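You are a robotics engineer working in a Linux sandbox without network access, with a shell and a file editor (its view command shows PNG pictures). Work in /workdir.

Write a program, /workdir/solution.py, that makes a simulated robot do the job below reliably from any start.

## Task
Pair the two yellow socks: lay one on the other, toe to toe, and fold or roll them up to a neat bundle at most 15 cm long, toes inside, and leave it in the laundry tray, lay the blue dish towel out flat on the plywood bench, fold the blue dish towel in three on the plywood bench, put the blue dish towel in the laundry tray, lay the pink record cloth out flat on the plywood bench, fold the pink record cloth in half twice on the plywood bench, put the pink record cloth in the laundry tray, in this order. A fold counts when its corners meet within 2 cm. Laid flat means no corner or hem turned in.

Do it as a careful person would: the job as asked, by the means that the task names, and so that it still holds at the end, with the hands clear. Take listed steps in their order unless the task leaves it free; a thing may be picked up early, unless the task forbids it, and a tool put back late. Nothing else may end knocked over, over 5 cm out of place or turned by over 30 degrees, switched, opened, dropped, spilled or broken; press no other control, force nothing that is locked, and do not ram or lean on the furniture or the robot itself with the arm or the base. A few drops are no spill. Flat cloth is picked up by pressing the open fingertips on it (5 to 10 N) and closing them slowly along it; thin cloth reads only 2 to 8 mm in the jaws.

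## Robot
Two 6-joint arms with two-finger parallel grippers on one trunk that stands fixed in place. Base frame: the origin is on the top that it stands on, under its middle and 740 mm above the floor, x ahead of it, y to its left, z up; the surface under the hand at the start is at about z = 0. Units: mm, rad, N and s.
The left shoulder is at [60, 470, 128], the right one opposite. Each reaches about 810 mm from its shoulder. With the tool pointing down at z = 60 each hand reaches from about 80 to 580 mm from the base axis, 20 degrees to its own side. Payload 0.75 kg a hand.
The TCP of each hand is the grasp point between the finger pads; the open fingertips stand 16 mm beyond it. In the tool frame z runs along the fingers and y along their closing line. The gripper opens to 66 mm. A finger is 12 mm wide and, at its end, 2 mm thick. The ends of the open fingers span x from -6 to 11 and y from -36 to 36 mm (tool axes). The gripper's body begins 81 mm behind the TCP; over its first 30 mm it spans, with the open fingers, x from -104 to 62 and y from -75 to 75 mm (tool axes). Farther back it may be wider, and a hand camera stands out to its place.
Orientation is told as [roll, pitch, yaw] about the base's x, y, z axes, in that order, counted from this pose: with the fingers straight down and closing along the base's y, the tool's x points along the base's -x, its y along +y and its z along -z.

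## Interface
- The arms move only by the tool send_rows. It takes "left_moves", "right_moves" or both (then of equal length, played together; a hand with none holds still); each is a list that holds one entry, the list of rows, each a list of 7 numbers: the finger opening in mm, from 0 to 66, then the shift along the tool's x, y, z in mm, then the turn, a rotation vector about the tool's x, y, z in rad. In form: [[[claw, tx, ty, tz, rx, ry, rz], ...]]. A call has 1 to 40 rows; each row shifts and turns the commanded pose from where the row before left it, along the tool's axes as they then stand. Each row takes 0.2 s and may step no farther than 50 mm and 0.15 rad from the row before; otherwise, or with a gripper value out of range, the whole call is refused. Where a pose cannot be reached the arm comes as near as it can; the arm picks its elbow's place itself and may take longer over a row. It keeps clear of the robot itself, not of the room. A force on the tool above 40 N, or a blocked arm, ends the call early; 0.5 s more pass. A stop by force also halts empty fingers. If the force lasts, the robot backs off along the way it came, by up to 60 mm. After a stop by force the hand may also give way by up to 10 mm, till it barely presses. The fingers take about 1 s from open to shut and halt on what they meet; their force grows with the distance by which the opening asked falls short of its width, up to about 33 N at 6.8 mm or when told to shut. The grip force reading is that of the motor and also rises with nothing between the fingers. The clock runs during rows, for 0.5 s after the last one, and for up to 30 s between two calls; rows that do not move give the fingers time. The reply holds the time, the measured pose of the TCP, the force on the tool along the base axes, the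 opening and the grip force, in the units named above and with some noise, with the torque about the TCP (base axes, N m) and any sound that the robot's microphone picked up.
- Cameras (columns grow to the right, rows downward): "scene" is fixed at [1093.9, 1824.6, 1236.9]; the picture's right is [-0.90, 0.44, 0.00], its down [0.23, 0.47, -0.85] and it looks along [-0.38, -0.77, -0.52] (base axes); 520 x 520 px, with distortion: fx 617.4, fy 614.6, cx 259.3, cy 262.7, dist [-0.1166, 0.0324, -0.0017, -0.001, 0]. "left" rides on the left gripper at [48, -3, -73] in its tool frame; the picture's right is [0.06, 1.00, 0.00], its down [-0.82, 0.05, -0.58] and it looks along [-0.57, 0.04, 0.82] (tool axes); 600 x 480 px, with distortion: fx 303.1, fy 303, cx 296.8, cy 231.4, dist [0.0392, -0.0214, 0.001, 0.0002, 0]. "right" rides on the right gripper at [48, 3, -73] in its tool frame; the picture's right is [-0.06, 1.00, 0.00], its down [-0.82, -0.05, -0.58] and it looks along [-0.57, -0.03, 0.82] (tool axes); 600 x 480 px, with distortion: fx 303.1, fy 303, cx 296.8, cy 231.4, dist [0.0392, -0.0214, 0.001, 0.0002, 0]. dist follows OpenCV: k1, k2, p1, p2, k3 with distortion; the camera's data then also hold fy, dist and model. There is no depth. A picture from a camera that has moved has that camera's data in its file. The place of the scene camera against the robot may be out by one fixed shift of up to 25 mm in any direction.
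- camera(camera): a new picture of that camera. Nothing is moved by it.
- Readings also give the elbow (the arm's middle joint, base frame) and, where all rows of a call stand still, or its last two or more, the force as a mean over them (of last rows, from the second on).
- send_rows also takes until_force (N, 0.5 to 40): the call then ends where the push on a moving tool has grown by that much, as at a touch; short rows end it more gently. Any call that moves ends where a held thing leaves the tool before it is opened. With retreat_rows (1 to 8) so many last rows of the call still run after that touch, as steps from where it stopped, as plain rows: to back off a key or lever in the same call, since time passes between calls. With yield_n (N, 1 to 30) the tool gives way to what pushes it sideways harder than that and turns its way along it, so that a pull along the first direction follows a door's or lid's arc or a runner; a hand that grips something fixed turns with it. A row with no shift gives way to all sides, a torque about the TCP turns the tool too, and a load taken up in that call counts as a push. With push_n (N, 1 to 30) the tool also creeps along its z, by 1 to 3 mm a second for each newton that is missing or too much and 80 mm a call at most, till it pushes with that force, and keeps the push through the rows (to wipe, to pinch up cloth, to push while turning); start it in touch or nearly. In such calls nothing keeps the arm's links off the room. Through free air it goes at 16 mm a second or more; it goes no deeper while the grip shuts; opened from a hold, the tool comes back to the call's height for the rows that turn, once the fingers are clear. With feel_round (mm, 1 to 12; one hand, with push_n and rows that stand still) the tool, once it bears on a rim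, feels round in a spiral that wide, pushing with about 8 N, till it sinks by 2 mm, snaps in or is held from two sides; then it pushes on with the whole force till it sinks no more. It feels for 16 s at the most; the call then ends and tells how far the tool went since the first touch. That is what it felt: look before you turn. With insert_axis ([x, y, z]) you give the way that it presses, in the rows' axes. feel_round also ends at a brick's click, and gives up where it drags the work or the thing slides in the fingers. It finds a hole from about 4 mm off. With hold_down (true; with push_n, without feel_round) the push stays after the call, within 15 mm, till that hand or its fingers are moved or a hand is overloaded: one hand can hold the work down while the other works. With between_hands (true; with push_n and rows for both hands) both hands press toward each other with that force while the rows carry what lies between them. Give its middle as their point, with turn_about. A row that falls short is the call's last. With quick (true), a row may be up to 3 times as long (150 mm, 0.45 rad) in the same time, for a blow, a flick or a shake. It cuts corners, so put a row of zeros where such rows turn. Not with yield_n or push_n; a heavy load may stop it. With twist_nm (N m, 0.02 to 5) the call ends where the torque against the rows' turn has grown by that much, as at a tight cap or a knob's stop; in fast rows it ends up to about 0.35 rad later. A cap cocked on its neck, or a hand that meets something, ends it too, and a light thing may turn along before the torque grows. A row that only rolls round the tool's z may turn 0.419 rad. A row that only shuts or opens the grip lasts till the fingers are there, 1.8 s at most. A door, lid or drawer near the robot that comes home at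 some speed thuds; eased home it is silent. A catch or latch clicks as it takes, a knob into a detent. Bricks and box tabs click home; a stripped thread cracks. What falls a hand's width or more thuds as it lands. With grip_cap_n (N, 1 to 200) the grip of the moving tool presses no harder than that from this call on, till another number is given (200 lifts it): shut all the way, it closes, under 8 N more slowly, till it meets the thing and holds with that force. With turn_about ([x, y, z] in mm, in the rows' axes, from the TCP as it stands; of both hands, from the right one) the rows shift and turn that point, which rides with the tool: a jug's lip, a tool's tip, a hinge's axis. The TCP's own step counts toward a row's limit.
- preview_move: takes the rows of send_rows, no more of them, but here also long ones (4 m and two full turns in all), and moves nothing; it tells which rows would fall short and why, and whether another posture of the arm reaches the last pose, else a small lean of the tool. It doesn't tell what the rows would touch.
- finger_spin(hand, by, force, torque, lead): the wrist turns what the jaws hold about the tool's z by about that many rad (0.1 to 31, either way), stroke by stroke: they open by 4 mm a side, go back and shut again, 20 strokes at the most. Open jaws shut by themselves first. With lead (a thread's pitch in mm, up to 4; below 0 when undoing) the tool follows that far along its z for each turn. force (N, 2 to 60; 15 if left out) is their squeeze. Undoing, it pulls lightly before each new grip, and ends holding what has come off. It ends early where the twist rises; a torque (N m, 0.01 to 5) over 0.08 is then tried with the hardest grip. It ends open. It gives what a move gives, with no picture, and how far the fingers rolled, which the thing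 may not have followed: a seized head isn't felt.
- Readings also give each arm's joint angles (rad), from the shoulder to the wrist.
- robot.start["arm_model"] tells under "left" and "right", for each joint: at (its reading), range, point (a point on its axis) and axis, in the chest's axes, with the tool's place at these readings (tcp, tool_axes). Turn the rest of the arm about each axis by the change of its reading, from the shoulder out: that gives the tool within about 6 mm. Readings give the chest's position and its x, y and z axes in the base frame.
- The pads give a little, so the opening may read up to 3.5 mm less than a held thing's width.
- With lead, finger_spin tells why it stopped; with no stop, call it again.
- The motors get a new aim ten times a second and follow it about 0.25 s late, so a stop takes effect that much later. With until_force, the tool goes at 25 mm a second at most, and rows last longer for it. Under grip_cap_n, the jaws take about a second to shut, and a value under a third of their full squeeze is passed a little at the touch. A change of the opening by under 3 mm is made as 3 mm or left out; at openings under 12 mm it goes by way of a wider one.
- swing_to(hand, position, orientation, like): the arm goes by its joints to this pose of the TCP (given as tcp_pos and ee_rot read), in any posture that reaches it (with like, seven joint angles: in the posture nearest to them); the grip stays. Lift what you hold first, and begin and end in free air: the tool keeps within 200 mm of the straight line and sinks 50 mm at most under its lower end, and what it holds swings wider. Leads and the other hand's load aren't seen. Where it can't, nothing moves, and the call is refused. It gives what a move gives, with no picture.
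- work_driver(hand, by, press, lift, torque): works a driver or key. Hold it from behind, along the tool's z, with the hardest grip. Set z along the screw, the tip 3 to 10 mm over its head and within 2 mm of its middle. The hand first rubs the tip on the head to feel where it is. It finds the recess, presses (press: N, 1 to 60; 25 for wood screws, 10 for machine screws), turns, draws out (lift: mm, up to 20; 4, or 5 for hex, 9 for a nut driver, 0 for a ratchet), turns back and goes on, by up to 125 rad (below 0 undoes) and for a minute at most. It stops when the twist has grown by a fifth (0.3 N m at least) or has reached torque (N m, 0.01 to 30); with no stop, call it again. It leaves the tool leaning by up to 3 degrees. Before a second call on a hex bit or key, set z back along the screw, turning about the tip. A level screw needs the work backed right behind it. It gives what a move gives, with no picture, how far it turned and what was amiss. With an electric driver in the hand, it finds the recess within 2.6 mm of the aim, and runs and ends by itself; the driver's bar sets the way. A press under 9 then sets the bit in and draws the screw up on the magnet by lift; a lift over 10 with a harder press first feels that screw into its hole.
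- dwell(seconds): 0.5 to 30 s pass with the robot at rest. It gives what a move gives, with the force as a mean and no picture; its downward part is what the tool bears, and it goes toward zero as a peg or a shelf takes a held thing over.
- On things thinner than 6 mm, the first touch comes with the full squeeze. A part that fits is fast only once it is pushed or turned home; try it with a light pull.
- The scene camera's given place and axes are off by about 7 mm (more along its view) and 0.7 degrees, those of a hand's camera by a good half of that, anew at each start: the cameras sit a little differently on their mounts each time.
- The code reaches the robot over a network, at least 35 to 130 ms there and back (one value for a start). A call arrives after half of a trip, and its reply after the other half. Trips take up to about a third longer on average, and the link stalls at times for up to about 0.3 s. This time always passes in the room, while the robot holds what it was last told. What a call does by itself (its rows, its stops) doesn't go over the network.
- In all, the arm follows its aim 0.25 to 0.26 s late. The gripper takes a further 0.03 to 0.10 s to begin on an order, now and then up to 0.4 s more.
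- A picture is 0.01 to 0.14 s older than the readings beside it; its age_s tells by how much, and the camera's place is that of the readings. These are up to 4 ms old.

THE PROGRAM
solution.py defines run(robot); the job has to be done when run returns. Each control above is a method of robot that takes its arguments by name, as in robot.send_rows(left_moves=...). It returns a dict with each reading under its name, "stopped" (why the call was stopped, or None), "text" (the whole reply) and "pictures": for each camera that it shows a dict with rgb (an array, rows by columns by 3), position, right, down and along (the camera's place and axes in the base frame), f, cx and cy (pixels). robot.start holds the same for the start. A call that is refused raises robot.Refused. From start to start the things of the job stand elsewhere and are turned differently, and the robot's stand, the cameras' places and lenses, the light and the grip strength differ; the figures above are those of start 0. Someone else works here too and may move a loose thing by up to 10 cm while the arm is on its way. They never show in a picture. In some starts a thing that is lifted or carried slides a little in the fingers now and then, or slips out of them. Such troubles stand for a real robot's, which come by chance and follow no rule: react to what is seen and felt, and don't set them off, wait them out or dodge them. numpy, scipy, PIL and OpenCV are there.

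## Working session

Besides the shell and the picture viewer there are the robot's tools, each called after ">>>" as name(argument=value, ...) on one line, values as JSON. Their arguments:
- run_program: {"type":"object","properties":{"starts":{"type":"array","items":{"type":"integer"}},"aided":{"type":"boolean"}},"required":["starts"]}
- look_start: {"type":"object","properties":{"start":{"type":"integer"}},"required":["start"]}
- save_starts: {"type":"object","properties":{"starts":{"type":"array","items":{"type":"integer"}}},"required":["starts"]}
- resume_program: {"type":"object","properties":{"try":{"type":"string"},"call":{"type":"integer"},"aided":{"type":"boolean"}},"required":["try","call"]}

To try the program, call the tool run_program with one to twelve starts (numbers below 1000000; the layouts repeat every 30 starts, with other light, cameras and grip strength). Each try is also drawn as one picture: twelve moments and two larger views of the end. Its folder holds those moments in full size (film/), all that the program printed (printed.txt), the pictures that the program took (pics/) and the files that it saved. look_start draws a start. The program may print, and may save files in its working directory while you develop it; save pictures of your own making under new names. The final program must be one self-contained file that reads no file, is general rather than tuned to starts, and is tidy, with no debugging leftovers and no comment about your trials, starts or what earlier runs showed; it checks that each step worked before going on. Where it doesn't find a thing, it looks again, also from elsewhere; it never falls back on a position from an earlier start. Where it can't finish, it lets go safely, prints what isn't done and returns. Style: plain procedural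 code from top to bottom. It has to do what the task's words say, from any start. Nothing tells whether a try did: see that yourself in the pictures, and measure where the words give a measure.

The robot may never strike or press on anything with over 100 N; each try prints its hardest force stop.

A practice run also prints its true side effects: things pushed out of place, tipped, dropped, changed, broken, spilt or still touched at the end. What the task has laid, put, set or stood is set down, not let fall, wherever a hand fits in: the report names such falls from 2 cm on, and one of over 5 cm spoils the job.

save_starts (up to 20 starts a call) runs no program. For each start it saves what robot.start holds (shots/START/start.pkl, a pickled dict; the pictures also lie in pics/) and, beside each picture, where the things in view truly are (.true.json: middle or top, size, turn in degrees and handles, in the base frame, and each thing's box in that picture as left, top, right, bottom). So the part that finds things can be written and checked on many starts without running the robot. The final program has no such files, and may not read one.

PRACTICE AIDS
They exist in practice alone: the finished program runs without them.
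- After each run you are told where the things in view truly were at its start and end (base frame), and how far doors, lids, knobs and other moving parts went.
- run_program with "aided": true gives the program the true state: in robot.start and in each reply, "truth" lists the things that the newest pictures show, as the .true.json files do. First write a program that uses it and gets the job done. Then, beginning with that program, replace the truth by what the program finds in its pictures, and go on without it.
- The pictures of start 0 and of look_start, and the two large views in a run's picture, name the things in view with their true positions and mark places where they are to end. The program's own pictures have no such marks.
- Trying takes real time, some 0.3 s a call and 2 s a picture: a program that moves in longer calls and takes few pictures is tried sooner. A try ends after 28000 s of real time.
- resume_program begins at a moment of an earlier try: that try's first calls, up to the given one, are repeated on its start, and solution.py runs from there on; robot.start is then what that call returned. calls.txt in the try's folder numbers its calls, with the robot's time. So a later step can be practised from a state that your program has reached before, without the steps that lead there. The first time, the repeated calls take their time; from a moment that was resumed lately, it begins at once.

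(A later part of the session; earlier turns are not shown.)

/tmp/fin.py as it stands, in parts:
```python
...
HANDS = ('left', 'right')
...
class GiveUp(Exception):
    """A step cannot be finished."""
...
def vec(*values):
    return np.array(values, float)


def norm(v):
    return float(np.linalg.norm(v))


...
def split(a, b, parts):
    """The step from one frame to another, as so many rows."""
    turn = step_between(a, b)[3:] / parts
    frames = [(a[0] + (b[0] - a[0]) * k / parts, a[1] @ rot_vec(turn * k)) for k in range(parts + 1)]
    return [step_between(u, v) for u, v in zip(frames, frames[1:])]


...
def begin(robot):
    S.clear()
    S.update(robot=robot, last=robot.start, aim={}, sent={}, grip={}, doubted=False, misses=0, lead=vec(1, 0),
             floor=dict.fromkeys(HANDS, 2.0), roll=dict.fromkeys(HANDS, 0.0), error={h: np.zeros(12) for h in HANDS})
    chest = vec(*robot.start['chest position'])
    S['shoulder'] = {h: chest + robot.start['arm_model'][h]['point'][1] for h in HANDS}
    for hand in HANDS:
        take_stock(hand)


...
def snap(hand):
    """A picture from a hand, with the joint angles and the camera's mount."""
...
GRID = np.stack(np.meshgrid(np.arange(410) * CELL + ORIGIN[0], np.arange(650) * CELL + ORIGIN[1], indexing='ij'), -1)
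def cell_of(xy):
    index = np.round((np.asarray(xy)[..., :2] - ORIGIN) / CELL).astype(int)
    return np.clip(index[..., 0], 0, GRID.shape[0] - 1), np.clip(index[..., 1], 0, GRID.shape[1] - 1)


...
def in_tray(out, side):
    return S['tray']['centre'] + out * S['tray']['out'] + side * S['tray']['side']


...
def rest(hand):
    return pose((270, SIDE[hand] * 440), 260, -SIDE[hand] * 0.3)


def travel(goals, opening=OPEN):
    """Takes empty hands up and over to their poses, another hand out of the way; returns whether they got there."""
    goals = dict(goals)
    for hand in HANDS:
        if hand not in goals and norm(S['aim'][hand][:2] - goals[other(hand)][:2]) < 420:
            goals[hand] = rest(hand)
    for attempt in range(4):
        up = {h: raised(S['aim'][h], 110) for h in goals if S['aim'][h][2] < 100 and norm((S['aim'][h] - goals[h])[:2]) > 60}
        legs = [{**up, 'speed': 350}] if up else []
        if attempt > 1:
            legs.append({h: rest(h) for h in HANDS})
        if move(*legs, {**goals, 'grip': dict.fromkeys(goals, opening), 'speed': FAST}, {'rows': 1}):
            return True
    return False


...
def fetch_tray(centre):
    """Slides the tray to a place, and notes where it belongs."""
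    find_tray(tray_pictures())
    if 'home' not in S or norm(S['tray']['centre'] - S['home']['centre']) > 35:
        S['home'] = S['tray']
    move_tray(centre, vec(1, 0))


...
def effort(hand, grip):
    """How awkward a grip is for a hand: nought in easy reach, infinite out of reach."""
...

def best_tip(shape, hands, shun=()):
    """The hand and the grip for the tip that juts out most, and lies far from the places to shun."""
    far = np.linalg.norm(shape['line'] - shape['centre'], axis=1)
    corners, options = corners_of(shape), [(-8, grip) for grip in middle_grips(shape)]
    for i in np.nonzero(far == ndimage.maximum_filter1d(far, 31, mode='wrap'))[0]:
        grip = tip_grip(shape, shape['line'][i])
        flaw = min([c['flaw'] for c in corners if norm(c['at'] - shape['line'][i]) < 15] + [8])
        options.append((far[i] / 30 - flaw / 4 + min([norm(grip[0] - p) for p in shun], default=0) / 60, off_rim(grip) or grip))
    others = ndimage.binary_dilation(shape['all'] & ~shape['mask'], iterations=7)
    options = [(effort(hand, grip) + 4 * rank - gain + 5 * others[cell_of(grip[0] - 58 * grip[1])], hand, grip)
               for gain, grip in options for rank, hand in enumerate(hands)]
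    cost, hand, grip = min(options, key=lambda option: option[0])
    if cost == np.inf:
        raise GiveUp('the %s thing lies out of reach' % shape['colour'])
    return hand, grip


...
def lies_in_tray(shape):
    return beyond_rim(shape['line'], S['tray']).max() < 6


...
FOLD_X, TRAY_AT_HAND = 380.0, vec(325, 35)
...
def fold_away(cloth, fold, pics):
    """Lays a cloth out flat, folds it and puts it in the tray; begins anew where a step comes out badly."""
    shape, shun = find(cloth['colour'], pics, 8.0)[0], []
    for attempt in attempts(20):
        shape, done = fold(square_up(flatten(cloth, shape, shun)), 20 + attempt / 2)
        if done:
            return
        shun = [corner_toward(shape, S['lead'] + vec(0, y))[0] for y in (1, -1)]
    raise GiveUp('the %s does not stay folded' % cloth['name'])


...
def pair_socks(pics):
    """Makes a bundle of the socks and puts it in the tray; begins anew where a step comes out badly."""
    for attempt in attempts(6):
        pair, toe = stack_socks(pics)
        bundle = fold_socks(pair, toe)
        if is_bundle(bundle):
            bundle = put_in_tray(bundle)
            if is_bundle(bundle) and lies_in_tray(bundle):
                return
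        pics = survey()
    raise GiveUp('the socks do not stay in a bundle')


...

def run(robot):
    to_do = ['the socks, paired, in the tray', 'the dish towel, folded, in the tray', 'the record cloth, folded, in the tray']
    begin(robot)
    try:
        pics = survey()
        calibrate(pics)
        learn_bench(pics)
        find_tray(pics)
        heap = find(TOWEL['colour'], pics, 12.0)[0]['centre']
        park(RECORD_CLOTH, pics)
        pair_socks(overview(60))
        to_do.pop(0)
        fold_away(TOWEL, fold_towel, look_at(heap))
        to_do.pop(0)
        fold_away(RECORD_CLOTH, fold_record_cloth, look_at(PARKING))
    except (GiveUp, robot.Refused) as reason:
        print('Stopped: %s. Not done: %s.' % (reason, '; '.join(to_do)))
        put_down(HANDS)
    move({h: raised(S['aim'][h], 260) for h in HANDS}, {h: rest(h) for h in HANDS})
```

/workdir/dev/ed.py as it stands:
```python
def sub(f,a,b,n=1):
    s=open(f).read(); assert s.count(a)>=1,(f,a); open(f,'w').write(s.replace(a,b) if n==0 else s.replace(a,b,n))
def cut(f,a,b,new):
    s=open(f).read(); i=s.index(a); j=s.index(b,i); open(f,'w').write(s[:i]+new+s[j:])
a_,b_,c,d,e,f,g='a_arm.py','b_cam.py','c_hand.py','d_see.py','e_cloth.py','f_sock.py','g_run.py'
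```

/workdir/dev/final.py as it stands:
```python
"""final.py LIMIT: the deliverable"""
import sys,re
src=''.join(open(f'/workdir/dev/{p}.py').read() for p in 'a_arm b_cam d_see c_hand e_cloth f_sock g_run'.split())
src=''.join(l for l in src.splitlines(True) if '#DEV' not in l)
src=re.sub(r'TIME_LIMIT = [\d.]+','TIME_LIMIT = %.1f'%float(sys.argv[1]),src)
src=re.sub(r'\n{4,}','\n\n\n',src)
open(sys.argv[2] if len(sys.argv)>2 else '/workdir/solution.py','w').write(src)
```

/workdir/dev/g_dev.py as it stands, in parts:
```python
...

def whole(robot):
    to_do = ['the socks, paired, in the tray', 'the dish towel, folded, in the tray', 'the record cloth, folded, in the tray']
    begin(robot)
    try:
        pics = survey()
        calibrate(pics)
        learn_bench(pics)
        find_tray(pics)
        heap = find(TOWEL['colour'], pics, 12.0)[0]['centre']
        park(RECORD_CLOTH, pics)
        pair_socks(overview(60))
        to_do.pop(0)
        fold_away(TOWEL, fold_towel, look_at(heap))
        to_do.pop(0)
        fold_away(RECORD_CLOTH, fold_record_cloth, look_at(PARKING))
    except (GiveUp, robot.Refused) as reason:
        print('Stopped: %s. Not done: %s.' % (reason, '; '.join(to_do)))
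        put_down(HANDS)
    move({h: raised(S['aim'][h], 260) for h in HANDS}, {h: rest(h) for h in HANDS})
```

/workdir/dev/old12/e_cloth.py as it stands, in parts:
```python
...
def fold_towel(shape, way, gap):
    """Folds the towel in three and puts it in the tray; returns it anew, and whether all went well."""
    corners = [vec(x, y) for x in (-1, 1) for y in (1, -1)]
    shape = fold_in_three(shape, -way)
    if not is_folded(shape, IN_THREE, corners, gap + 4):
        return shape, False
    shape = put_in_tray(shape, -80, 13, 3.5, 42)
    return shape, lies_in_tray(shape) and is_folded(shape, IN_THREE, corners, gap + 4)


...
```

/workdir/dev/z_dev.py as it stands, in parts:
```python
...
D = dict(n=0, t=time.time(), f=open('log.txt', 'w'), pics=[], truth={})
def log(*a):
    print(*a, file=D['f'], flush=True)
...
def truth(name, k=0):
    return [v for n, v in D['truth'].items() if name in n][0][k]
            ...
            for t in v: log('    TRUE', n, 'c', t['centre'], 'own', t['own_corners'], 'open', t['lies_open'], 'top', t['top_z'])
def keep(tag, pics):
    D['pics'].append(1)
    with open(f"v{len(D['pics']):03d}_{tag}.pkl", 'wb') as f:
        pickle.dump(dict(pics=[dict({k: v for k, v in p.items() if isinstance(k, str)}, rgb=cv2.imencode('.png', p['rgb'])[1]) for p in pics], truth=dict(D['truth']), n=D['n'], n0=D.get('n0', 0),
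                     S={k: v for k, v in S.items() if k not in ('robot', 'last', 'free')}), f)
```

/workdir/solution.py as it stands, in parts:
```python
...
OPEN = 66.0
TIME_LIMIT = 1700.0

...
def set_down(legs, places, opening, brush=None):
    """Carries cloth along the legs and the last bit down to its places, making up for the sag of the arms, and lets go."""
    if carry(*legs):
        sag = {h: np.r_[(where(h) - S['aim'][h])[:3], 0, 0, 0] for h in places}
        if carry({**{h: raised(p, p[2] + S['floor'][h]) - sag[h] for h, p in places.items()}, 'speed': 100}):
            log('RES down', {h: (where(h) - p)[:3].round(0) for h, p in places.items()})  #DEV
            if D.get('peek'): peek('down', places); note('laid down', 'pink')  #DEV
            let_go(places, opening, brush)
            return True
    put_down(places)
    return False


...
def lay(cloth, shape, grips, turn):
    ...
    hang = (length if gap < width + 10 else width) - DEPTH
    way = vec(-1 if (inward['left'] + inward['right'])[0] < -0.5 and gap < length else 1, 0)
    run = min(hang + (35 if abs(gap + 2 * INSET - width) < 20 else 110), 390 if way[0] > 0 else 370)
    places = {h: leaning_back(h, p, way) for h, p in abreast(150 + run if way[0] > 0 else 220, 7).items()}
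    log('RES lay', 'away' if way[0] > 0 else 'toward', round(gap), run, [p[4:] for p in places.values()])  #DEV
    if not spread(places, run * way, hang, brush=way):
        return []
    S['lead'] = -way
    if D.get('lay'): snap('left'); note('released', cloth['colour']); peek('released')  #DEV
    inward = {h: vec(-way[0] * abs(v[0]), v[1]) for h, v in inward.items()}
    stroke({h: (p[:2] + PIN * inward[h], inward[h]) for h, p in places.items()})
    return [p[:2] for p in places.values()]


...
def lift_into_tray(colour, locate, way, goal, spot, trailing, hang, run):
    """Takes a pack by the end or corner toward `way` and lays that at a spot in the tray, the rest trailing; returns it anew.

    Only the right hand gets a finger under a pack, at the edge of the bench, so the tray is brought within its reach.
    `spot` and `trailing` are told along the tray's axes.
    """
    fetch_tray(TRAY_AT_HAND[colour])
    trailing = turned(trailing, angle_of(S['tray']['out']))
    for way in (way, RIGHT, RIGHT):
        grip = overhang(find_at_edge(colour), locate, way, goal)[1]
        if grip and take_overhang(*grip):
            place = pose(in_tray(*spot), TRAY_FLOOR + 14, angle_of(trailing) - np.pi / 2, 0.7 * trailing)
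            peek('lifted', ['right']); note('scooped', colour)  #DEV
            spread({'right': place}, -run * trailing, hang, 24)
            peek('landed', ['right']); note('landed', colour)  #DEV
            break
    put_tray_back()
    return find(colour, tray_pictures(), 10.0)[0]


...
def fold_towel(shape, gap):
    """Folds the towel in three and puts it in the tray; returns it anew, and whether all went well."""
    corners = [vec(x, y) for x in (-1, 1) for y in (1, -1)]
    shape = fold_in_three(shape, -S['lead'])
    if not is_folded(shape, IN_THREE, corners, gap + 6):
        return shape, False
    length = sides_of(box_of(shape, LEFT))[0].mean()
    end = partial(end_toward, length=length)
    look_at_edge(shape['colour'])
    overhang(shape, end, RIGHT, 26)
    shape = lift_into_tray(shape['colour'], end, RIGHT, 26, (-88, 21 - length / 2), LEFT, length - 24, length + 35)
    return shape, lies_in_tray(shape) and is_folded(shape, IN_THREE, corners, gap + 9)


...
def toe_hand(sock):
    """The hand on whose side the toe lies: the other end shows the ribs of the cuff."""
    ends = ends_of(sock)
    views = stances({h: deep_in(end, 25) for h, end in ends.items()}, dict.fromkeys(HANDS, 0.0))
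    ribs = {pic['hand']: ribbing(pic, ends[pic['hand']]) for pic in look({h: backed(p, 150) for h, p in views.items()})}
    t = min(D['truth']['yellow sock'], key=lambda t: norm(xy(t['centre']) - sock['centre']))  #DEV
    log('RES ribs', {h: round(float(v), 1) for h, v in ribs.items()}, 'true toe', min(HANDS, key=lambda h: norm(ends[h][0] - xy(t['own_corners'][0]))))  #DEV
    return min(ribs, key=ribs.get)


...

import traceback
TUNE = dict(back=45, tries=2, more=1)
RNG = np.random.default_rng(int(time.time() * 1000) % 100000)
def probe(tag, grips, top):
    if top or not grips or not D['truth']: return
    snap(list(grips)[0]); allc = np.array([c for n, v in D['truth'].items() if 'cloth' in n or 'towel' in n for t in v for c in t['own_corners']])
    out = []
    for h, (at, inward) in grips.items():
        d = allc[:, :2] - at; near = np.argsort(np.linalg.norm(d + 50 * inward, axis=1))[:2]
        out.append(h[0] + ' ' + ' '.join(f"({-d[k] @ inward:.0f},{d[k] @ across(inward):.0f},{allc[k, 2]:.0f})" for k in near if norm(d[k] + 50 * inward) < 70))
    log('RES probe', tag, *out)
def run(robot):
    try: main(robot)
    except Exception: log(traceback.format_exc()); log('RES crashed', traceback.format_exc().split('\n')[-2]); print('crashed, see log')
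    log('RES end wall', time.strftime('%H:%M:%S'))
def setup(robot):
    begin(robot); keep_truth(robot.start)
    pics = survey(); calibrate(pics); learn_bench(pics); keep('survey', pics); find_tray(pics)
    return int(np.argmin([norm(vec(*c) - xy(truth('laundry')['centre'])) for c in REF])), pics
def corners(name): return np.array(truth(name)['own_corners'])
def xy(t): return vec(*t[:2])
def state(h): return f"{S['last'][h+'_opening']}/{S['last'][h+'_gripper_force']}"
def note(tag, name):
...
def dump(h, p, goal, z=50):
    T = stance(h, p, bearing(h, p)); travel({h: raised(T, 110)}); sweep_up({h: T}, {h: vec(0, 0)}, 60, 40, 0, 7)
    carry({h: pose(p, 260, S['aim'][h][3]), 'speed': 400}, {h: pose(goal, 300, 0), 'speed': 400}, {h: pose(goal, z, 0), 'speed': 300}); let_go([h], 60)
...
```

```bash
cd /workdir; for s in runs/046_start*; do echo $s; grep -E 'RES (gap |size|scooped|done)' $s/log.txt | sed -E 's/ sides .* off / off /; s/ view [0-9]+ t ([0-9.]+) .*/ t\1/' | cut -c5-110 | tr '\n' ';' | sed -E 's/\[ ?-?1\. +-?1\.\]//g; s/ +t[0-9.]+//g'; echo; done
```

```text
runs/046_start1110
size [140.2  288.86] fill 0.96 off [[18, -4], [6, -9], [0, 2], [5, 14]];gap 4;gap 25;gap 12;gap 14;scooped;size [140.54 156.02] fill 0.93 off [[25, 3], [27, 90], [15, 133], [-1, 20]];fold_away(TOWEL, lambda shape, gap: fold_towel(shape, 32), look_at(heap)); log('RES done b', S['last']['ti;
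runs/046_start1112
size [141.08 277.54] fill 0.98 off [[3, 2], [-6, 1], [-1, -2], [1, -3]];gap 8;gap 4;gap 5;gap 4;scooped;size [139.88 280.23] fill 0.99 off [[4, -3], [2, 4], [1, 1], [5, -2]];gap 4;gap 2;gap 4;fold_away(TOWEL, lambda shape, gap: fold_towel(shape, 32), look_at(heap)); log('RES done b', S['last']['ti;fold_away(TOWEL, lambda shape, gap: fold_towel(shape, 32), look_at(heap)); log('RES done b', S['last']['ti;
runs/046_start1114
fold_away(TOWEL, lambda shape, gap: fold_towel(shape, 32), look_at(heap)); log('RES done b', S['last']['ti;
runs/046_start1116
size [141.01 274.6 ] fill 0.99 off [[6, 3], [9, -3], [6, 7], [3, 12]];gap 8;fold_away(TOWEL, lambda shape, gap: fold_towel(shape, 32), look_at(heap)); log('RES done b', S['last']['ti;fold_away(TOWEL, lambda shape, gap: fold_towel(shape, 32), look_at(heap)); log('RES done b', S['last']['ti;
runs/046_start1118
size [169.33 280.86] fill 0.97 off [[0, -2], [1, -8], [-4, -5], [-4, 6]];fold_away(TOWEL, lambda shape, gap: fold_towel(shape, 32), look_at(heap)); log('RES done b', S['last']['ti;
runs/046_start1120
size [139.69 271.24] fill 0.98 off [[4, -4], [-6, 0], [-2, 2], [8, 4]];gap 2;gap 12;gap 3;gap 4;scooped;size [145.74 282.06] fill 0.97 off [[-5, 6], [-6, 0], [10, 4], [2, 12]];gap 6;gap 39;gap 1;gap 6;done b 441.5;fold_away(RECORD_CLOTH, fold_record_cloth, look_at(PARKING)); log('RES done p', S['last']['time_s']);
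runs/046_start1124
size [144. 280.] fill 0.97 off [[4, 8], [-4, 3], [-10, -3], [-9, 4]];gap 14;gap 12;gap 16;gap 18;scooped;size [157.28 289.59] fill 0.94 off [[-4, 9], [1, -5], [-12, -11], [-11, 4]];gap 15;gap 10;gap 50;fold_away(TOWEL, lambda shape, gap: fold_towel(shape, 32), look_at(heap)); log('RES done b', S['last']['ti;
runs/046_start1126
size [151.68 296.12] fill 0.88 off [[2, 3], [10, -14], [-1, 6], [0, 18]];size [171.95 274.26] fill 0.97 off [[4, 7], [-9, 8], [-3, 6], [13, 12]];fold_away(TOWEL, lambda shape, gap: fold_towel(shape, 32), look_at(heap)); log('RES done b', S['last']['ti;
runs/046_start1128
size [137.61 286.95] fill 0.97 off [[12, -3], [6, -13], [-7, -1], [-15, 21]];gap 4;gap 26;gap 18;gap 27;scooped;size [145.29 297.92] fill 0.93 off [[52, 2], [59, -63], [-6, -2], [-13, 26]];gap 6;gap 35;gap 33;gap 26;done b 412.1;fold_away(RECORD_CLOTH, fold_record_cloth, look_at(PARKING)); log('RES done p', S['last']['time_s']);
runs/046_start1130
size [139.91 278.44] fill 0.99 off [[6, -5], [7, 2], [8, 5], [6, -1]];gap 7;gap 3;gap 4;gap 10;scooped;size [140.06 278.14] fill 0.99 off [[2, -1], [4, 3], [5, 3], [-1, 3]];gap 6;gap 8;gap 4;gap 10;done b 354.1;size [130.95 270.22] fill 0.99 off [[7, 3], [2, 9], [2, 3], [4, 1]];gap 4;gap 9;fold_away(RECORD_CLOTH, fold_record_cloth, look_at(PARKING)); log('RES done p', S['last']['time_s']);
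runs/046_start1135
size [140. 276.] fill 1.00 off [[-2, 3], [0, 10], [-3, 7], [-6, -3]];gap 2;gap 9;gap 5;gap 5;scooped;size [138.2 279.7] fill 0.99 off [[-4, 0], [-4, 9], [-6, 4], [-8, 0]];gap 7;gap 10;gap 5;gap 4;done b 363.6;fold_away(RECORD_CLOTH, fold_record_cloth, look_at(PARKING)); log('RES done p', S['last']['time_s']);
runs/046_start1137
size [143.1  278.07] fill 0.97 off [[-4, 7], [-2, -3], [-6, 3], [9, 4]];gap 12;gap 16;gap 13;gap 13;scooped;fold_away(TOWEL, lambda shape, gap: fold_towel(shape, 32), look_at(heap)); log('RES done b', S['last']['ti;fold_away(TOWEL, lambda shape, gap: fold_towel(shape, 32), look_at(heap)); log('RES done b', S['last']['ti;
```

```bash
cd /workdir/dev; cat d_see.py
```

```text
# ---------------------------------------------------------------- seeing things on the bench

CELL = 2.0
ORIGIN = vec(-40, -600)
GRID = np.stack(np.meshgrid(np.arange(410) * CELL + ORIGIN[0], np.arange(650) * CELL + ORIGIN[1], indexing='ij'), -1)


def cell_of(xy):
    index = np.round((np.asarray(xy)[..., :2] - ORIGIN) / CELL).astype(int)
    return np.clip(index[..., 0], 0, GRID.shape[0] - 1), np.clip(index[..., 1], 0, GRID.shape[1] - 1)


def warped(pic, height):
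    """A picture as seen from above on a level plane, and how well each cell is seen."""
    u, v = project(pic, np.dstack([GRID, np.full(GRID.shape[:2], height)]))
    rgb = cv2.remap(cv2.GaussianBlur(pic['rgb'].astype(np.float32), (0, 0), 0.7), u, v, cv2.INTER_LINEAR) + 2
    room = cv2.distanceTransform(np.pad(S['free'][pic['hand']][1:-1, 1:-1], 1), cv2.DIST_L2, 3)
    place = camera_pose(pic)[0]
    far = ((GRID - place[:2]) ** 2).sum(-1) + (place[2] - height) ** 2
    return rgb, np.minimum(cv2.remap(room, u, v, cv2.INTER_LINEAR) / 25, 1) ** 2 * (300 * place[2] / far) ** 4


def learn_bench(pics):
    """Notes the tint of the bench in each camera, against which all colours are judged, and how far it reaches."""
    S['wood'] = {}
    middle = (np.abs(GRID - [350, -50]) < [200, 280]).all(-1)
    for hand in HANDS:
        views = [warped(p, 0) for p in pics if p['hand'] == hand]
        rgb = np.concatenate([view[middle & (weight > 0)] for view, weight in views])
        S['wood'][hand] = np.median(np.log(rgb[:, ::2] / rgb[:, 1:2]), 0)
    wood = ndimage.binary_opening(top_view(pics, 'wood', 0.0)[0], iterations=5)
    hull = cv2.convexHull(np.argwhere(wood)[:, ::-1].astype(np.int32))
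    S['bench'] = cv2.fillConvexPoly(np.zeros(wood.shape, np.uint8), hull, 1) > 0
    for hand in HANDS:
        S['bench'] &= np.linalg.norm(GRID - S['shoulder'][hand][:2], axis=-1) > 130


def likeness(rgb, hand, colour):
    """Above zero where the colour is seen."""
    red, blue = np.moveaxis(np.log(rgb[..., ::2] / rgb[..., 1:2]) - S['wood'][hand], -1, 0)
    if colour == 'yellow':
        score = np.minimum(-blue - 0.23, 0.45 - np.abs(red - 0.1))
    elif colour == 'blue':
        score = np.minimum(-red - 0.15, blue - 0.39)
    elif colour == 'pink':
        score = np.minimum(red + 0.6 * blue - 0.28, np.minimum(red, blue - 0.05))
    elif colour == 'wood':
        score = np.minimum(0.12 - np.abs(red), 0.14 - np.abs(blue))
    else:
        score = np.minimum(np.minimum(0.17 - np.abs(blue - 0.31), 0.16 - np.abs(red + 0.16)), rgb[..., 1] / 80 - 1)
    return np.clip(score, -0.15, 0.15)


def top_view(pics, colour, height):
    """Where on the bench the pictures show a colour, and where they show anything."""
    total, sure = np.zeros((2, *GRID.shape[:2]))
    for pic in pics:
        rgb, weight = warped(pic, height)
        seen = weight > 0
        score, bright = likeness(rgb[seen], pic['hand'], colour), rgb[seen].max(-1)
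        weight = weight[seen] * ((bright > 62) | ((bright > 28) & (score > 0.1)))
        total[seen] += weight * score
        sure[seen] += weight
    known = sure > 1e-5
    score = cv2.GaussianBlur(np.where(known, total / (sure + 1e-12), -0.05), (0, 0), 0.8)
    return ndimage.binary_opening(score > 0), known


def shape_of(mask, known):
    """The outline of a patch, counterclockwise with a point every 2 mm, and which of it is truly seen."""
    line = max(cv2.findContours(mask.astype(np.uint8), cv2.RETR_EXTERNAL, cv2.CHAIN_APPROX_NONE)[0], key=len)[:, 0, ::-1]
    line = ndimage.gaussian_filter1d(line * CELL + ORIGIN, 1.0, axis=0, mode='wrap')
    if cross(line, np.roll(line, -1, 0)).sum() < 0:
        line = line[::-1]
    closed = np.vstack([line, line[:1]])
    run = np.r_[0, np.cumsum(np.linalg.norm(np.diff(closed, axis=0), axis=1))]
    line = np.stack([np.interp(np.arange(0, run[-1], 2.0), run, closed[:, k]) for k in (0, 1)], 1)
    hidden = ndimage.binary_dilation(ndimage.binary_opening(~known & ~mask, iterations=2), iterations=4)
    return dict(mask=mask, known=known, line=line, seen=~hidden[cell_of(line)],
                area=mask.sum() * CELL ** 2, centre=GRID[mask].mean(0))


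def patches(pics, colour, height):
    """The patches of a colour on the bench, the largest first."""
    mask, known = top_view(pics, colour, height)
    mask = ndimage.binary_fill_holes(mask)
    labels, count = ndimage.label(mask)
    sizes = np.bincount(labels.ravel(), minlength=count + 1)[1:] * CELL ** 2
    shapes = [shape_of(labels == k + 1, known) for k in np.argsort(-sizes) if sizes[k] > 3000]
    return [dict(s, colour=colour, height=height, all=mask, window=40) for s in shapes if S['bench'][cell_of(s['centre'])]]


def line_through(points):
    """The middle and direction (first point toward last) of a line fit, and the largest miss."""
    middle = points.mean(0)
    way = np.linalg.svd(points - middle, full_matrices=False)[2][0]
    way = way * np.sign(way @ (points[-1] - points[0]))
    return middle, way, float(np.abs(cross(points - middle, way)).max())


def corners_of(shape):
    """The points where an outline turns sharply; the lower its flaw, the more one is like a cloth's corner."""
    line, count = shape['line'], len(shape['line'])
    before, after = line - np.roll(line, 12, 0), np.roll(line, -12, 0) - line
    turn = np.arctan2(cross(before, after), (before * after).sum(1))
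    found = []
    for i in np.nonzero((turn > 0.7) & (turn == ndimage.maximum_filter1d(turn, 25, mode='wrap')))[0]:
        (a, back, rough_a), (b, ahead, rough_b) = (line_through(line[(i + s * np.arange(4, 21)) % count]) for s in (-1, 1))
        angle = np.arctan2(cross(ahead, back), ahead @ back) % (2 * np.pi)
        meet = a + back * cross(b - a, ahead) / cross(back, ahead) if 0.3 < angle < 2.8 else line[i]
        blunt = np.linalg.norm(line - meet, axis=1).min()
        found.append(dict(at=meet if blunt < 7 else line[i], index=i, hems=(ahead, back), inward=unit(ahead + back), angle=angle,
                          flaw=abs(angle - np.pi / 2) / 0.25 + max(blunt - 3, 0) / 3 + (rough_a + rough_b) / 4))
    return found


def axis_of(shape, way):
    """Of the four directions along the smallest rectangle round an outline, the nearest to `way`."""
    slant = np.radians(cv2.minAreaRect(shape['line'].astype(np.float32))[2])
    return heading(angle_of(way) + wrap(4 * (slant - angle_of(way))) / 4)


def box_of(shape, way):
    """A four-sided fit to an outline: box[i, j] is the corner at end i along `way` and on side j across it."""
    line, ahead = shape['line'], axis_of(shape, way)
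    local = line @ np.c_[ahead, across(ahead)]
    low, high = local.min(0), local.max(0)
    local = (2 * local - low - high) / (high - low)
    sides = {}
    for axis in (0, 1):
        for end in (0, 1):
            on_side = (np.abs(local[:, 1 - axis]) < 0.72) & (local[:, axis] * (2 * end - 1) > 0)
            fit = cv2.fitLine(line[on_side].astype(np.float32), cv2.DIST_L1, 0, 0.01, 0.01).ravel().astype(float)
            sides[axis, end] = fit[2:], fit[:2]
    box = np.zeros((2, 2, 2))
    for i, j in np.ndindex(2, 2):
        (a, u), (b, v) = sides[0, i], sides[1, j]
        box[i, j] = a + u * cross(b - a, v) / cross(u, v)
    return box


def boxed(shape, box):
    """A patch whose outline is taken to be just its box."""
    corners = box.reshape(4, 2)[[0, 2, 3, 1]]
    inside = np.all([cross(b - a, GRID - a) > 0 for a, b in zip(corners, np.roll(corners, -1, 0))], 0)
    return dict(shape, all=inside, window=85)


def dent(shape, at):
    """How far a patch falls short of a place."""
    return 0.0 if shape['mask'][cell_of(at)] else np.linalg.norm(shape['line'] - at, axis=1).min()


def sides_of(box):
    """The two lengths and the two widths of a box."""
    return np.linalg.norm(box[1] - box[0], axis=1), np.linalg.norm(box[:, 1] - box[:, 0], axis=1)


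def size_of(shape):
    """The width and the length of the smallest rectangle round an outline."""
    return np.sort(cv2.minAreaRect(shape['line'].astype(np.float32))[1])


def drift(shape, pic, at):
    """How far a picture shows the outline near a place from where it was; None if it is not there any more."""
    mask, known = top_view([pic], shape['colour'], shape['height'])
    mask = ndimage.binary_fill_holes(mask)
    i, j = cell_of(at)
    new, old = (np.pad((2.0 * m - 1) * k, size)[i:i + 2 * size + 1, j:j + 2 * size + 1].astype(np.float32)
                for m, k, size in ((mask, known, shape['window']), (shape['all'], 1, shape['window'] + 13)))
    shifts = np.stack(np.mgrid[13:-14:-1, 13:-14:-1], -1) * CELL
    fit = cv2.matchTemplate(old, new, cv2.TM_CCORR) / max(np.abs(new).sum(), 1) - 1e-4 * (shifts ** 2).sum(-1)
    best = shifts[np.unravel_index(fit.argmax(), fit.shape)]
    log('    drift', pic['hand'], best, round(float(fit.max()), 2))  #DEV
    return best if fit.max() > 0.75 and norm(best) < 22 else None


def part_at(mask, seed):
    """The connected part of a mask that covers most of a region."""
    labels = ndimage.label(mask)[0]
    return labels == np.bincount(labels[seed], minlength=2)[1:].argmax() + 1


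def corner_gap(pic, shape, corner, inward):
    """How far apart a close picture shows the corners of the layers at a corner of a folded cloth.

    Hems show as fine lines, so the top layer is what lies free of lines round the middle.
    """
    grey = np.log(pic['rgb'].sum(-1) + 6.0)
    xx, yy, xy = (ndimage.gaussian_filter(grey, 1.3, order) for order in ((0, 2), (2, 0), (1, 1)))
    local = np.stack(np.mgrid[-25:115, -60:61], -1).astype(float)
    middle = (np.abs(local - [100, 0]) < 20).all(-1)
    u, v = project(pic, np.dstack([corner + local @ np.array([inward, across(inward)]), np.full(middle.shape, shape['height'])]))
    lines = cv2.remap(cv2.GaussianBlur(np.abs(xx + yy) + np.hypot(xx - yy, 2 * xy), (0, 0), 1.5), u, v, cv2.INTER_LINEAR)
    rgb = cv2.remap(cv2.GaussianBlur(pic['rgb'].astype(np.float32), (0, 0), 1.2), u, v, cv2.INTER_LINEAR) + 2
    cloth = part_at(ndimage.binary_opening((likeness(rgb, pic['hand'], shape['colour']) > 0) & (rgb.max(-1) > 45)), middle)
    top = part_at(ndimage.binary_opening(cloth & (lines < 2.1 * np.median(lines[middle])), iterations=3), middle)
    if not top.any():
        return np.inf
    tips = np.array([part[(part @ heading(slant)).argmin()] for part, slant in
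                     ((local[top] - [7, 0], 0), (local[cloth], -0.55), (local[cloth], 0.55))])
    D['cg'] = rgb, cloth, top, tips  #DEV
    return np.linalg.norm(tips[:, None] - tips, axis=-1).max()


def right_edge(pics, x):
    """How far to the right the bench reaches about so far ahead; None if that is not seen."""
    wood = ndimage.binary_closing(top_view(pics, 'wood', 0.0)[0], iterations=2)
    (first, last), (_, inside) = cell_of([[x - 140, 0], [x + 140, -500]])
    runs = np.argmin(wood[first:last, inside::-1], axis=1)
    return GRID[0, inside, 1] - (np.median(runs[runs > 5]) - 0.5) * CELL if (runs > 5).sum() >= 20 else None


# ---------------------------------------------------------------- the tray

TRAY_SIZE, TRAY_FLOOR, TRAY_RIM = vec(350, 320), 4.0, 35.0


def beyond_rim(points, tray):
    """How far places lie outside a tray's rim; below zero inside it."""
    return (np.abs((points - tray['centre']) @ np.c_[tray['out'], tray['side']]) - TRAY_SIZE / 2).max(-1)


def fit_tray(pics, last):
    """Where an outline of the tray's size best parts white from wood; None if it fits nowhere.

    Near where it was `last` seen a poorer fit will do, since cloth may cover its rim.
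    Of the tray's axes, `out` runs away from the robot and `side` to its left.
    """
    white = top_view(pics, 'white', TRAY_RIM)[0].astype(np.float32) - top_view(pics, 'wood', TRAY_RIM)[0]
    around = np.stack(np.mgrid[-125:126, -125:126], -1) * CELL
    near = 0.15 * (np.linalg.norm(GRID - last['centre'], axis=-1) < 120) if last else 0
    best, most = None, 0.45
    for yaw in np.radians(np.arange(-30, 31)):
        tray = dict(centre=vec(0, 0), out=heading(yaw), side=across(heading(yaw)))
        gap = beyond_rim(around, tray)
        ring = -np.sign(gap) * np.maximum(22 - np.abs(gap), 0)
        fit = near + cv2.filter2D(white, -1, (ring / np.abs(ring).sum()).astype(np.float32), borderType=cv2.BORDER_CONSTANT)
        if fit.max() > most:
            best, most = dict(tray, centre=GRID[np.unravel_index(fit.argmax(), fit.shape)]), fit.max()
    log('RES tray', best and (best['centre'], np.degrees(angle_of(best['out'])).round()), round(float(most), 2), truth('laundry')['centre'], truth('laundry')['yaw'])  #DEV
    return best


def in_tray(out, side):
    return S['tray']['centre'] + out * S['tray']['out'] + side * S['tray']['side']


def tray_edge():
    """How far to the left the bench is free of the tray."""
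    return min(in_tray(end * TRAY_SIZE[0] / 2, -TRAY_SIZE[1] / 2)[1] for end in (-1, 1))
```

```bash
cd /workdir/dev; mkdir -p old17; cp [a-g]_*.py old17/; python3 - <<'EOF'
from ed import *
sub(e, """    fetch_tray(TRAY_AT_HAND[colour])
    trailing""", """    fetch_tray(TRAY_AT_HAND[colour])
    travel({'left': rest('left')})
    trailing""")
sub(e, "(-88, 21 - length / 2)", "(-88, 27 - length / 2)")
sub(e, "corners, gap + 6)", "corners, gap + 2)")
sub(e, "corners, gap + 9)", "corners, gap + 4)")
sub(e, """        if done:
            return
""", """        if done:
            return note_stowed(shape)
""")
sub(f, """lies_in_tray(bundle):
                return
""", """lies_in_tray(bundle):
                return note_stowed(bundle)
""")
sub(c, """    others = ndimage.binary_dilation(shape['all'] & ~shape['mask'], iterations=7)
    options = [(effort(hand, grip) + 4 * rank - gain + 5 * others[cell_of(grip[0] - 58 * grip[1])], hand, grip)
               for gain, grip in options for rank, hand in enumerate(hands)]
""", """    others, stowed = ndimage.binary_dilation(shape['all'] & ~shape['mask'], iterations=7), in_tray(*S['stowed'].T[..., None])
    options = [(gain - 5 * others[cell_of(at - 58 * inward)], (at, inward)) for gain, (at, inward) in options]
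    options = [(effort(hand, grip) + 4 * rank - gain + 20 * touches(grip, stowed), hand, grip)
               for gain, grip in options for rank, hand in enumerate(hands)]
""")
sub(c, """def best_tip(shape""", """def touches(grip, points):
    \"\"\"Whether either finger of a grip would stand close to any of the points.\"\"\"
    return any((np.linalg.norm(points - grip[0] + back * grip[1], axis=1) < 16).any() for back in (0, 58))


def best_tip(shape""")
open(c,'a').write('''

def note_stowed(shape):
    """Notes where a finished thing lies in the tray, along the tray's axes, so that no finger is set on it later."""
    tray = S['tray']
    S['stowed'] = np.vstack([S['stowed'], (GRID[shape['mask']] - tray['centre']) @ np.c_[tray['out'], tray['side']]])
    note('stowed', shape['colour'])  #DEV
''')
sub(a_, "lead=vec(1, 0),\n             floor=", "lead=vec(1, 0),\n             stowed=np.zeros((0, 2)), floor=")
sub(c, """    goals = dict(goals)
    for hand in HANDS:""", """    goals = dict(goals)
    if D.get('wall'): check_wall()  #DEV
    for hand in HANDS:""")
sub(a_, "TIME_LIMIT = 1700.0", "TIME_LIMIT = 5000.0")
EOF
cat > long.py <<'EOF'
"""the deliverable plus logging, for an unaided run"""
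import re,sys,calendar,time
src=''.join(open(f'/workdir/dev/{p}.py').read() for p in 'a_arm b_cam d_see c_hand e_cloth f_sock g_run'.split())
out=[]
for l in src.splitlines(True):
    if '#DEV' in l:
        if 'RES tray' in l: l=l.replace(", truth('laundry')['centre'], truth('laundry')['yaw']","")
        elif 'RES ribs' in l: l=re.sub(r", 'true toe'.*\)  #DEV",")  #DEV",l)
        elif 'truth' in l or "D.get('lay')" in l or "D.get('peek')" in l or "D['cg']" in l: continue
        l=l.replace("snap('left'); ","")
        l=re.sub(r"peek\([^)]*\); ","",l)
    out.append(l)
src=''.join(out).replace('def run(robot)','def whole(robot)')
z=open('/workdir/dev/z_dev.py').read()
stop=calendar.timegm(time.strptime(time.strftime('%Y-%m-%d ',time.gmtime())+sys.argv[1],'%Y-%m-%d %H:%M'))
src+=z[:z.index('def keep(')]+'''
import traceback
def keep(tag, pics):
    if tag != 'find': return
    D['pics'].append(1)
    with open(f"v{len(D['pics']):03d}_{tag}.pkl", 'wb') as f:
        pickle.dump(dict(pics=[dict({k: v for k, v in p.items() if isinstance(k, str)}, rgb=cv2.imencode('.jpg', p['rgb'], [1, 90])[1]) for p in pics], truth={}, n=D['n'], n0=0,
                     S={k: v for k, v in S.items() if k not in ('robot', 'last', 'free', 'stowed', 'bench')}), f)
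def state(h): return f"{S['last'][h+'_opening']}/{S['last'][h+'_gripper_force']}"
def note(tag, name): log('RES', tag, name, 'view', len(D['pics']), 't', S['last']['time_s'])
def judge(tag, shape): note(tag, shape['colour'])
def check_wall():
    if 0 < time.time() - D['wall'] < 1400:
        D['wall'] = 0
        raise GiveUp('the time for this try is up')
def run(robot):
    D['wall'] = %d
    try: whole(robot)
    except Exception: log(traceback.format_exc()); log('RES crashed', traceback.format_exc().split('\\n')[-2]); print('crashed', traceback.format_exc())
    log('RES end wall', time.strftime('%%H:%%M:%%S'), 't', S['last']['time_s'])
''' % stop
open(sys.argv[2] if len(sys.argv)>2 else '/workdir/solution.py','w').write(src)
EOF
cat > lint.py <<'EOF'
import ast,sys,builtins,symtable,re
src=open(sys.argv[1]).read(); tree=ast.parse(src)
top=symtable.symtable(src,'f','exec')
defined={s.get_name() for s in top.get_symbols() if s.is_assigned() or s.is_imported() or s.is_namespace()}
used=set()
def walk(t):
    for s in t.get_symbols():
        if s.is_referenced() and (s.is_global() or t is top):
            used.add(s.get_name())
            if s.get_name() not in defined and not hasattr(builtins,s.get_name()): print('UNDEFINED',s.get_name(),t.get_name())
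        if t.get_type()=='function' and s.is_local() and not s.is_referenced() and s.get_name() not in ('attempt','_','turn') and not any(s.get_name() in [x.get_name() for x in ch.get_symbols()] for ch in t.get_children()) and not t.get_name() in('listcomp','genexpr','dictcomp'): print('unused local',s.get_name(),t.get_name())
    for ch in t.get_children(): walk(ch)
walk(top); print('unused globals',defined-used); print(len(src.splitlines()),'lines; longest',max(map(len,src.splitlines())))
EOF
python3 final.py 5000 /tmp/fin.py; python3 lint.py /tmp/fin.py; python3 long.py 06:07 /tmp/long.py; python3 lint.py /tmp/long.py; grep -n '#DEV' /tmp/long.py | cut -c1-170; cat x7.py; cat dry.py | head -60
```

```text
unused local width move
unused local first move
unused local chest begin
unused local middle learn_bench
unused local run shape_of
unused local known patches
unused local q survey
unused local y overview
unused local grip off_rim
unused local above press
unused local force press
unused local ways sweep_up
unused local inward pinch
unused local shape sight
unused local grips sight
unused local sag set_down
unused local rise hoist
unused local short hoist
unused local by apart
unused local left stage
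unused local z stage
unused local starts flip
unused local half flip
unused local share flip
unused local rise flip
unused local middle middle_grips
unused local hands best_tip
unused local others best_tip
unused local stowed best_tip
unused local x abreast
unused local z abreast
unused local y abreast
unused local size flatten
unused local box square_up
unused local inward square_up
unused local inward fold_in_three
unused local goal fold_in_half
unused local gap fold_in_half
unused local labels is_flat
unused local pic cuff_of
unused local goals move_sock
unused local ends move_sock
unused local over move_sock
unused local depths move_sock
unused local off stage
unused local height stage
unused local bend stack_socks
unused globals {'run'}
1910 lines; longest 146
unused local width move
unused local first move
unused local chest begin
unused local middle learn_bench
unused local run shape_of
unused local known patches
unused local q survey
unused local y overview
unused local grip off_rim
unused local above press
unused local force press
unused local ways sweep_up
unused local info sweep_up
unused local inward pinch
unused local shape sight
unused local grips sight
unused local sag set_down
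unused local rise hoist
unused local short hoist
unused local by apart
unused local left stage
unused local z stage
unused local starts flip
unused local half flip
unused local share flip
unused local rise flip
unused local middle middle_grips
unused local hands best_tip
unused local others best_tip
unused local stowed best_tip
unused local x abreast
unused local z abreast
unused local y abreast
unused local size flatten
unused local box square_up
unused local inward square_up
unused local inward fold_in_three
unused local goal fold_in_half
unused local gap fold_in_half
unused local labels is_flat
unused local pic cuff_of
unused local goals move_sock
unused local ends move_sock
unused local over move_sock
unused local depths move_sock
unused local off stage
unused local height stage
unused local bend stack_socks
unused local sent trace_move
unused local name truth
unused globals {'run', 'truth', 'tlog'}
2007 lines; longest 195
227:                log('RES unreachable', aim, goal)  #DEV
239:        trace_move(hands, sent, len(rows[hands[0]]))  #DEV
265:        trace_move([hand], S['sent'], 0)  #DEV
274:    log('RES elbow', hand)  #DEV
300:    trace_snap(hand, data)  #DEV
602:    log('    drift', pic['hand'], best, round(float(fit.max()), 2))  #DEV
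668:    log('RES tray', best and (best['centre'], np.degrees(angle_of(best['out'])).round()), round(float(most), 2))  #DEV
705:    if D.get('wall'): check_wall()  #DEV
716:    log('RES travel failed', goals)  #DEV
723:    keep('look', pics)  #DEV
763:            keep('find', pics)  #DEV
801:            log('RES wall', state('left'), where('left') - grip)  #DEV
929:        log('RES high', heights)  #DEV
948:    info = {h: f"err={(where(h) - starts[h])[:2].round(0)} z={where(h)[2]:.0f} F={S['last'][h + '_contact_force'][2]}" for h in pins}  #DEV
955:    log('RES pinch', opening, force, pile, {h: info[h] + f" -> {state(h)} lean={pins[h][4:]} roll=0.000" for h in pins})  #DEV
983:    if S['doubted']: log('RES doubted')  #DEV
1038:        log('RES pulled', round(by), round(gap() - goal))  #DEV
1054:    log('RES lost', {h: state(h) for h in hands})  #DEV
1088:            log('RES down', {h: (where(h) - p)[:3].round(0) for h, p in places.items()})  #DEV
1119:    f0 = [S['last'][h + '_contact_force'][1] for h in HANDS]  #DEV
1121:    log('RES stretch', round(gap), round(hand_gap()), f0, [S['last'][h + '_contact_force'][1] for h in HANDS], [state(h) for h in HANDS], str(S['last']['stopped'])[:
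1195:    log('RES trail', hand, grip, goal)  #DEV
1220:    note('stowed', shape['colour'])  #DEV
1318:    log('RES hold', round(least, 1), best)  #DEV
1347:    log('RES lay', 'away' if way[0] > 0 else 'toward', round(gap), run, [p[4:] for p in places.values()])  #DEV
1376:    log('RES flat?', sizes.round(0).tolist(), round(max(f[0] for f in flaws), 1), [g[1][0].round(0).tolist() for g in worst])  #DEV
1385:        note(f"flatten {attempt} share {share:.2f}", cloth['colour'])  #DEV
1401:        log('RES doubled', shape['doubled'])  #DEV
1433:        note(f"skew {spans[0] - spans[1]:.0f}", shape['colour'])  #DEV
1440:    else: note('skew end', shape['colour'])  #DEV
1458:    note(f"fold {box.reshape(4, 2).round(0).tolist()} here {here}", shape['colour'])  #DEV
1465:    log('RES crease', RIDGE)  #DEV
1472:            note('laid', shape['colour'])  #DEV
1480:    log('RES crease', RIDGE)  #DEV
1486:            note('laid', shape['colour'])  #DEV
1528:        note(f"overhang {juts:.0f} {inward}", shape['colour'])  #DEV
1550:            log('RES gripped', where('right') - grip, state('right'))  #DEV
1573:    note(f"over {slid} depth {length - (far - start) @ inward:.0f}", shape['colour'])  #DEV
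1589:        note(f"fold {box.reshape(4, 2).round(0).tolist()} here {S['edge']} {length:.0f}", shape['colour'])  #DEV
1611:            note('scooped', colour)  #DEV
1613:            note('landed', colour)  #DEV
1622:    judge(f"size {size} fill {shape['area'] / size.prod():.2f}", shape)  #DEV
1630:        note(f"gap {corner_gap(pic, shape, at, inward):.0f} {way}", shape['colour']); log('RES gapat', *at, *inward, shape['height'])  #DEV
1781:    log('RES ribs', {h: round(float(v), 1) for h, v in ribs.items()})  #DEV
1793:    log('RES cuff', at, inward, ribs.max().round(1), np.median(ribs).round(1))  #DEV
1844:        note(f"socks {[(int(s['area']), is_flat(s, slack), s['centre'].round(0).tolist()) for s in socks]} toe {toe}", 'sock')  #DEV
1863:                note(f"paired {pair['area']} {base['area']} {(gap_between(base, pair) > 22).sum() * 4}", 'sock')  #DEV
1888:        note(f"foot folded {size_of(pair)}", 'sock')  #DEV
1900:        note(f"bundle {size_of(pair)}", 'sock')  #DEV
1933:            note(f"in tray {size_of(bundle)} {beyond_rim(bundle['line'], S['tray']).max():.0f}", 'sock')  #DEV
def main(robot):
    s, pics = setup(robot); log('RES', s)
    import sys
    G = globals(); real = overhang
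    def oh(shape, locate, way, goal):
        end, inward = locate(shape, way); x = BRINK[shape['colour']]
        for at in (vec(505, -36), vec(235, -36), vec(x, -480)): log('RES slid', slide(at, 0.02, -0.04, [vec(x, -150)] * int(at[1] > -150) + [vec(x, -480)]), S['aim']['right'])
        return shape, (vec(x, -548), vec(0, 1))
    sh = find('blue', overview())[0]
    G['find_at_edge'] = lambda c: dict(sh, colour=c); S['edge'] = -545
    try: overhang(sh, partial(end_toward, length=280), RIGHT, 26)
    except GiveUp: pass
    G['overhang'] = oh; G['move_tray'] = lambda c, o: S.update(tray=dict(centre=c, out=vec(1, 0), side=vec(0, 1))); G['is_folded'] = lambda *a: True
    G['fold_in_three'] = lambda sh, w: dict(sh, **shape_of(sh['mask'] & (GRID[..., 0] < 300), sh['known']))
    fold_towel(sh, 20); log('RES towel done')
    G['fold_in_half'] = lambda sh, w: dict(sh, colour='pink'); fold_record_cloth(sh, 20); log('RES pink done')
"""dry run against a kinematic stand-in with a still, painted bench, to catch crashes"""
import sys,pickle,json,os,numpy as np,runpy,cv2
from scipy.spatial.transform import Rotation as Rot
s=sys.argv[1]; st=pickle.load(open(f'/workdir/shots/{s}/start.pkl','rb'))
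st['truth']=json.load(open(f'/workdir/shots/{s}/pics/000_scene.true.json'))['things']
os.makedirs('/tmp/dry',exist_ok=True); os.chdir('/tmp/dry')
g=runpy.run_path('/workdir/solution.py'); G=g['run'].__globals__
R0=np.diag([-1.,1,-1])
bench=np.zeros((900,1400,3),np.uint8); bench[:]=(190,160,115); bench[:,:150]=(90,90,95)
def paint(pts,c): cv2.fillPoly(bench,[np.int32([(y+700,x) for x,y in pts])],c)
paint([(280,280),(630,280),(630,600),(280,600)],(225,225,225))
for a in sys.argv[2:]:
    if a=='blue': paint([(160,-130),(560,-130),(560,145),(160,145)],(60,100,160)); paint([(250,-200),(330,-200),(330,-380),(250,-380)],(175,95,115))
    if a=='pink': paint([(190,-65),(440,-65),(440,185),(190,185)],(175,95,115))
    if a=='half': paint([(212,-95),(342,-95),(342,165),(212,165)],(175,95,115))
    if a=='edge': paint([(335,-590),(465,-590),(465,-330),(335,-330)],(175,95,115))
    if a=='heap': paint([(520,-180),(620,-240),(600,-400),(550,-447),(500,-330)],(60,100,160)); paint([(250,-200),(330,-170),(350,-380),(250,-380)],(175,95,115))
    if a=='sock':
        paint([(250,-200),(330,-200),(330,-380),(250,-380)],(175,95,115))
        cv2.polylines(bench,[np.int32([(y+700,x) for x,y in [(420,-165),(330,-51),(400,120)]])],False,(200,160,50),75)
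        cv2.polylines(bench,[np.int32([(y+700,x) for x,y in [(170,-30),(180,230)]])],False,(200,160,50),65)
def frames(r,h): return np.array(r[h+'_tcp_pos'],float),Rot.from_euler('xyz',r[h+'_ee_rot']).as_matrix()@R0
class Robot:
    Refused=RuntimeError
    def __init__(s): s.start=st; s.r=dict(st,text='')
    def send_rows(s,**k):
        r=dict(s.r)
        for h in ('left','right'):
            for row in k.get(h+'_moves',[[]])[0]:
                m=3 if k.get('quick') else 1
                assert np.linalg.norm(row[1:4])<=50*m and np.linalg.norm(row[4:])<=0.15*m and 0<=row[0]<=66,row
                p,R=frames(r,h); p=p+R@row[1:4]; R=R@Rot.from_rotvec(row[4:]).as_matrix()
                r[h+'_tcp_pos']=p; r[h+'_ee_rot']=Rot.from_matrix(R@R0).as_euler('xyz'); q=G['inverse'](h,p,R); q[[0,3,5]]*=-G['SIDE'][h]
                r[h+'_joint angles']=np.insert(q,2,0); r[h+'_opening']=max(row[0],2); r[h+'_contact_force']=[0,0,10]; r[h+'_gripper_force']=20*(row[0]==0)
        r['time_s']=round(r['time_s']+0.55+0.2*len(k.get('left_moves',k.get('right_moves'))[0]),1); s.r=r; return r
    def swing_to(s,**k): return s.r
    def camera(s,camera):
        if camera=='scene': return st
        c=dict(st['pictures'][camera]); p0,R_0=frames(st,camera); p,R=frames(s.r,camera); M=R@R_0.T
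        c['position']=p+M@(np.array(c['position'])-p0)
        for k in ('right','down','along'): c[k]=M@c[k]
        u,v=np.meshgrid(np.arange(600.),np.arange(480.)); d=((u-c['cx'])/c['f'])[...,None]*c['right']+((v-c['cy'])/c['f'])[...,None]*c['down']+c['along']
        P=c['position']+d*(c['position'][2]/np.maximum(-d[...,2:],1e-3)); c['dist']=[0]*5
        c['rgb']=cv2.remap(bench,np.float32(P[...,1]+700),np.float32(P[...,0]),1)
        return dict(pictures={camera:c},truth=st['truth'])
def cal(p):
    f=np.full((480,600),255,np.uint8)
    for o in G['FINGER_OUTLINES']: cv2.fillPoly(f,[np.array(o)],0)
    G['S']['free']=dict(left=f,right=f)
G['calibrate']=cal; G['keep']=lambda*a:0
def lw(p): G['S']['wood']={h:np.log(np.array([192,117])/162) for h in ('left','right')}
G['learn_bench']=lambda p:(lw(p),G['S'].update(bench=np.ones((410,650),bool)))
g['run'](Robot())
```

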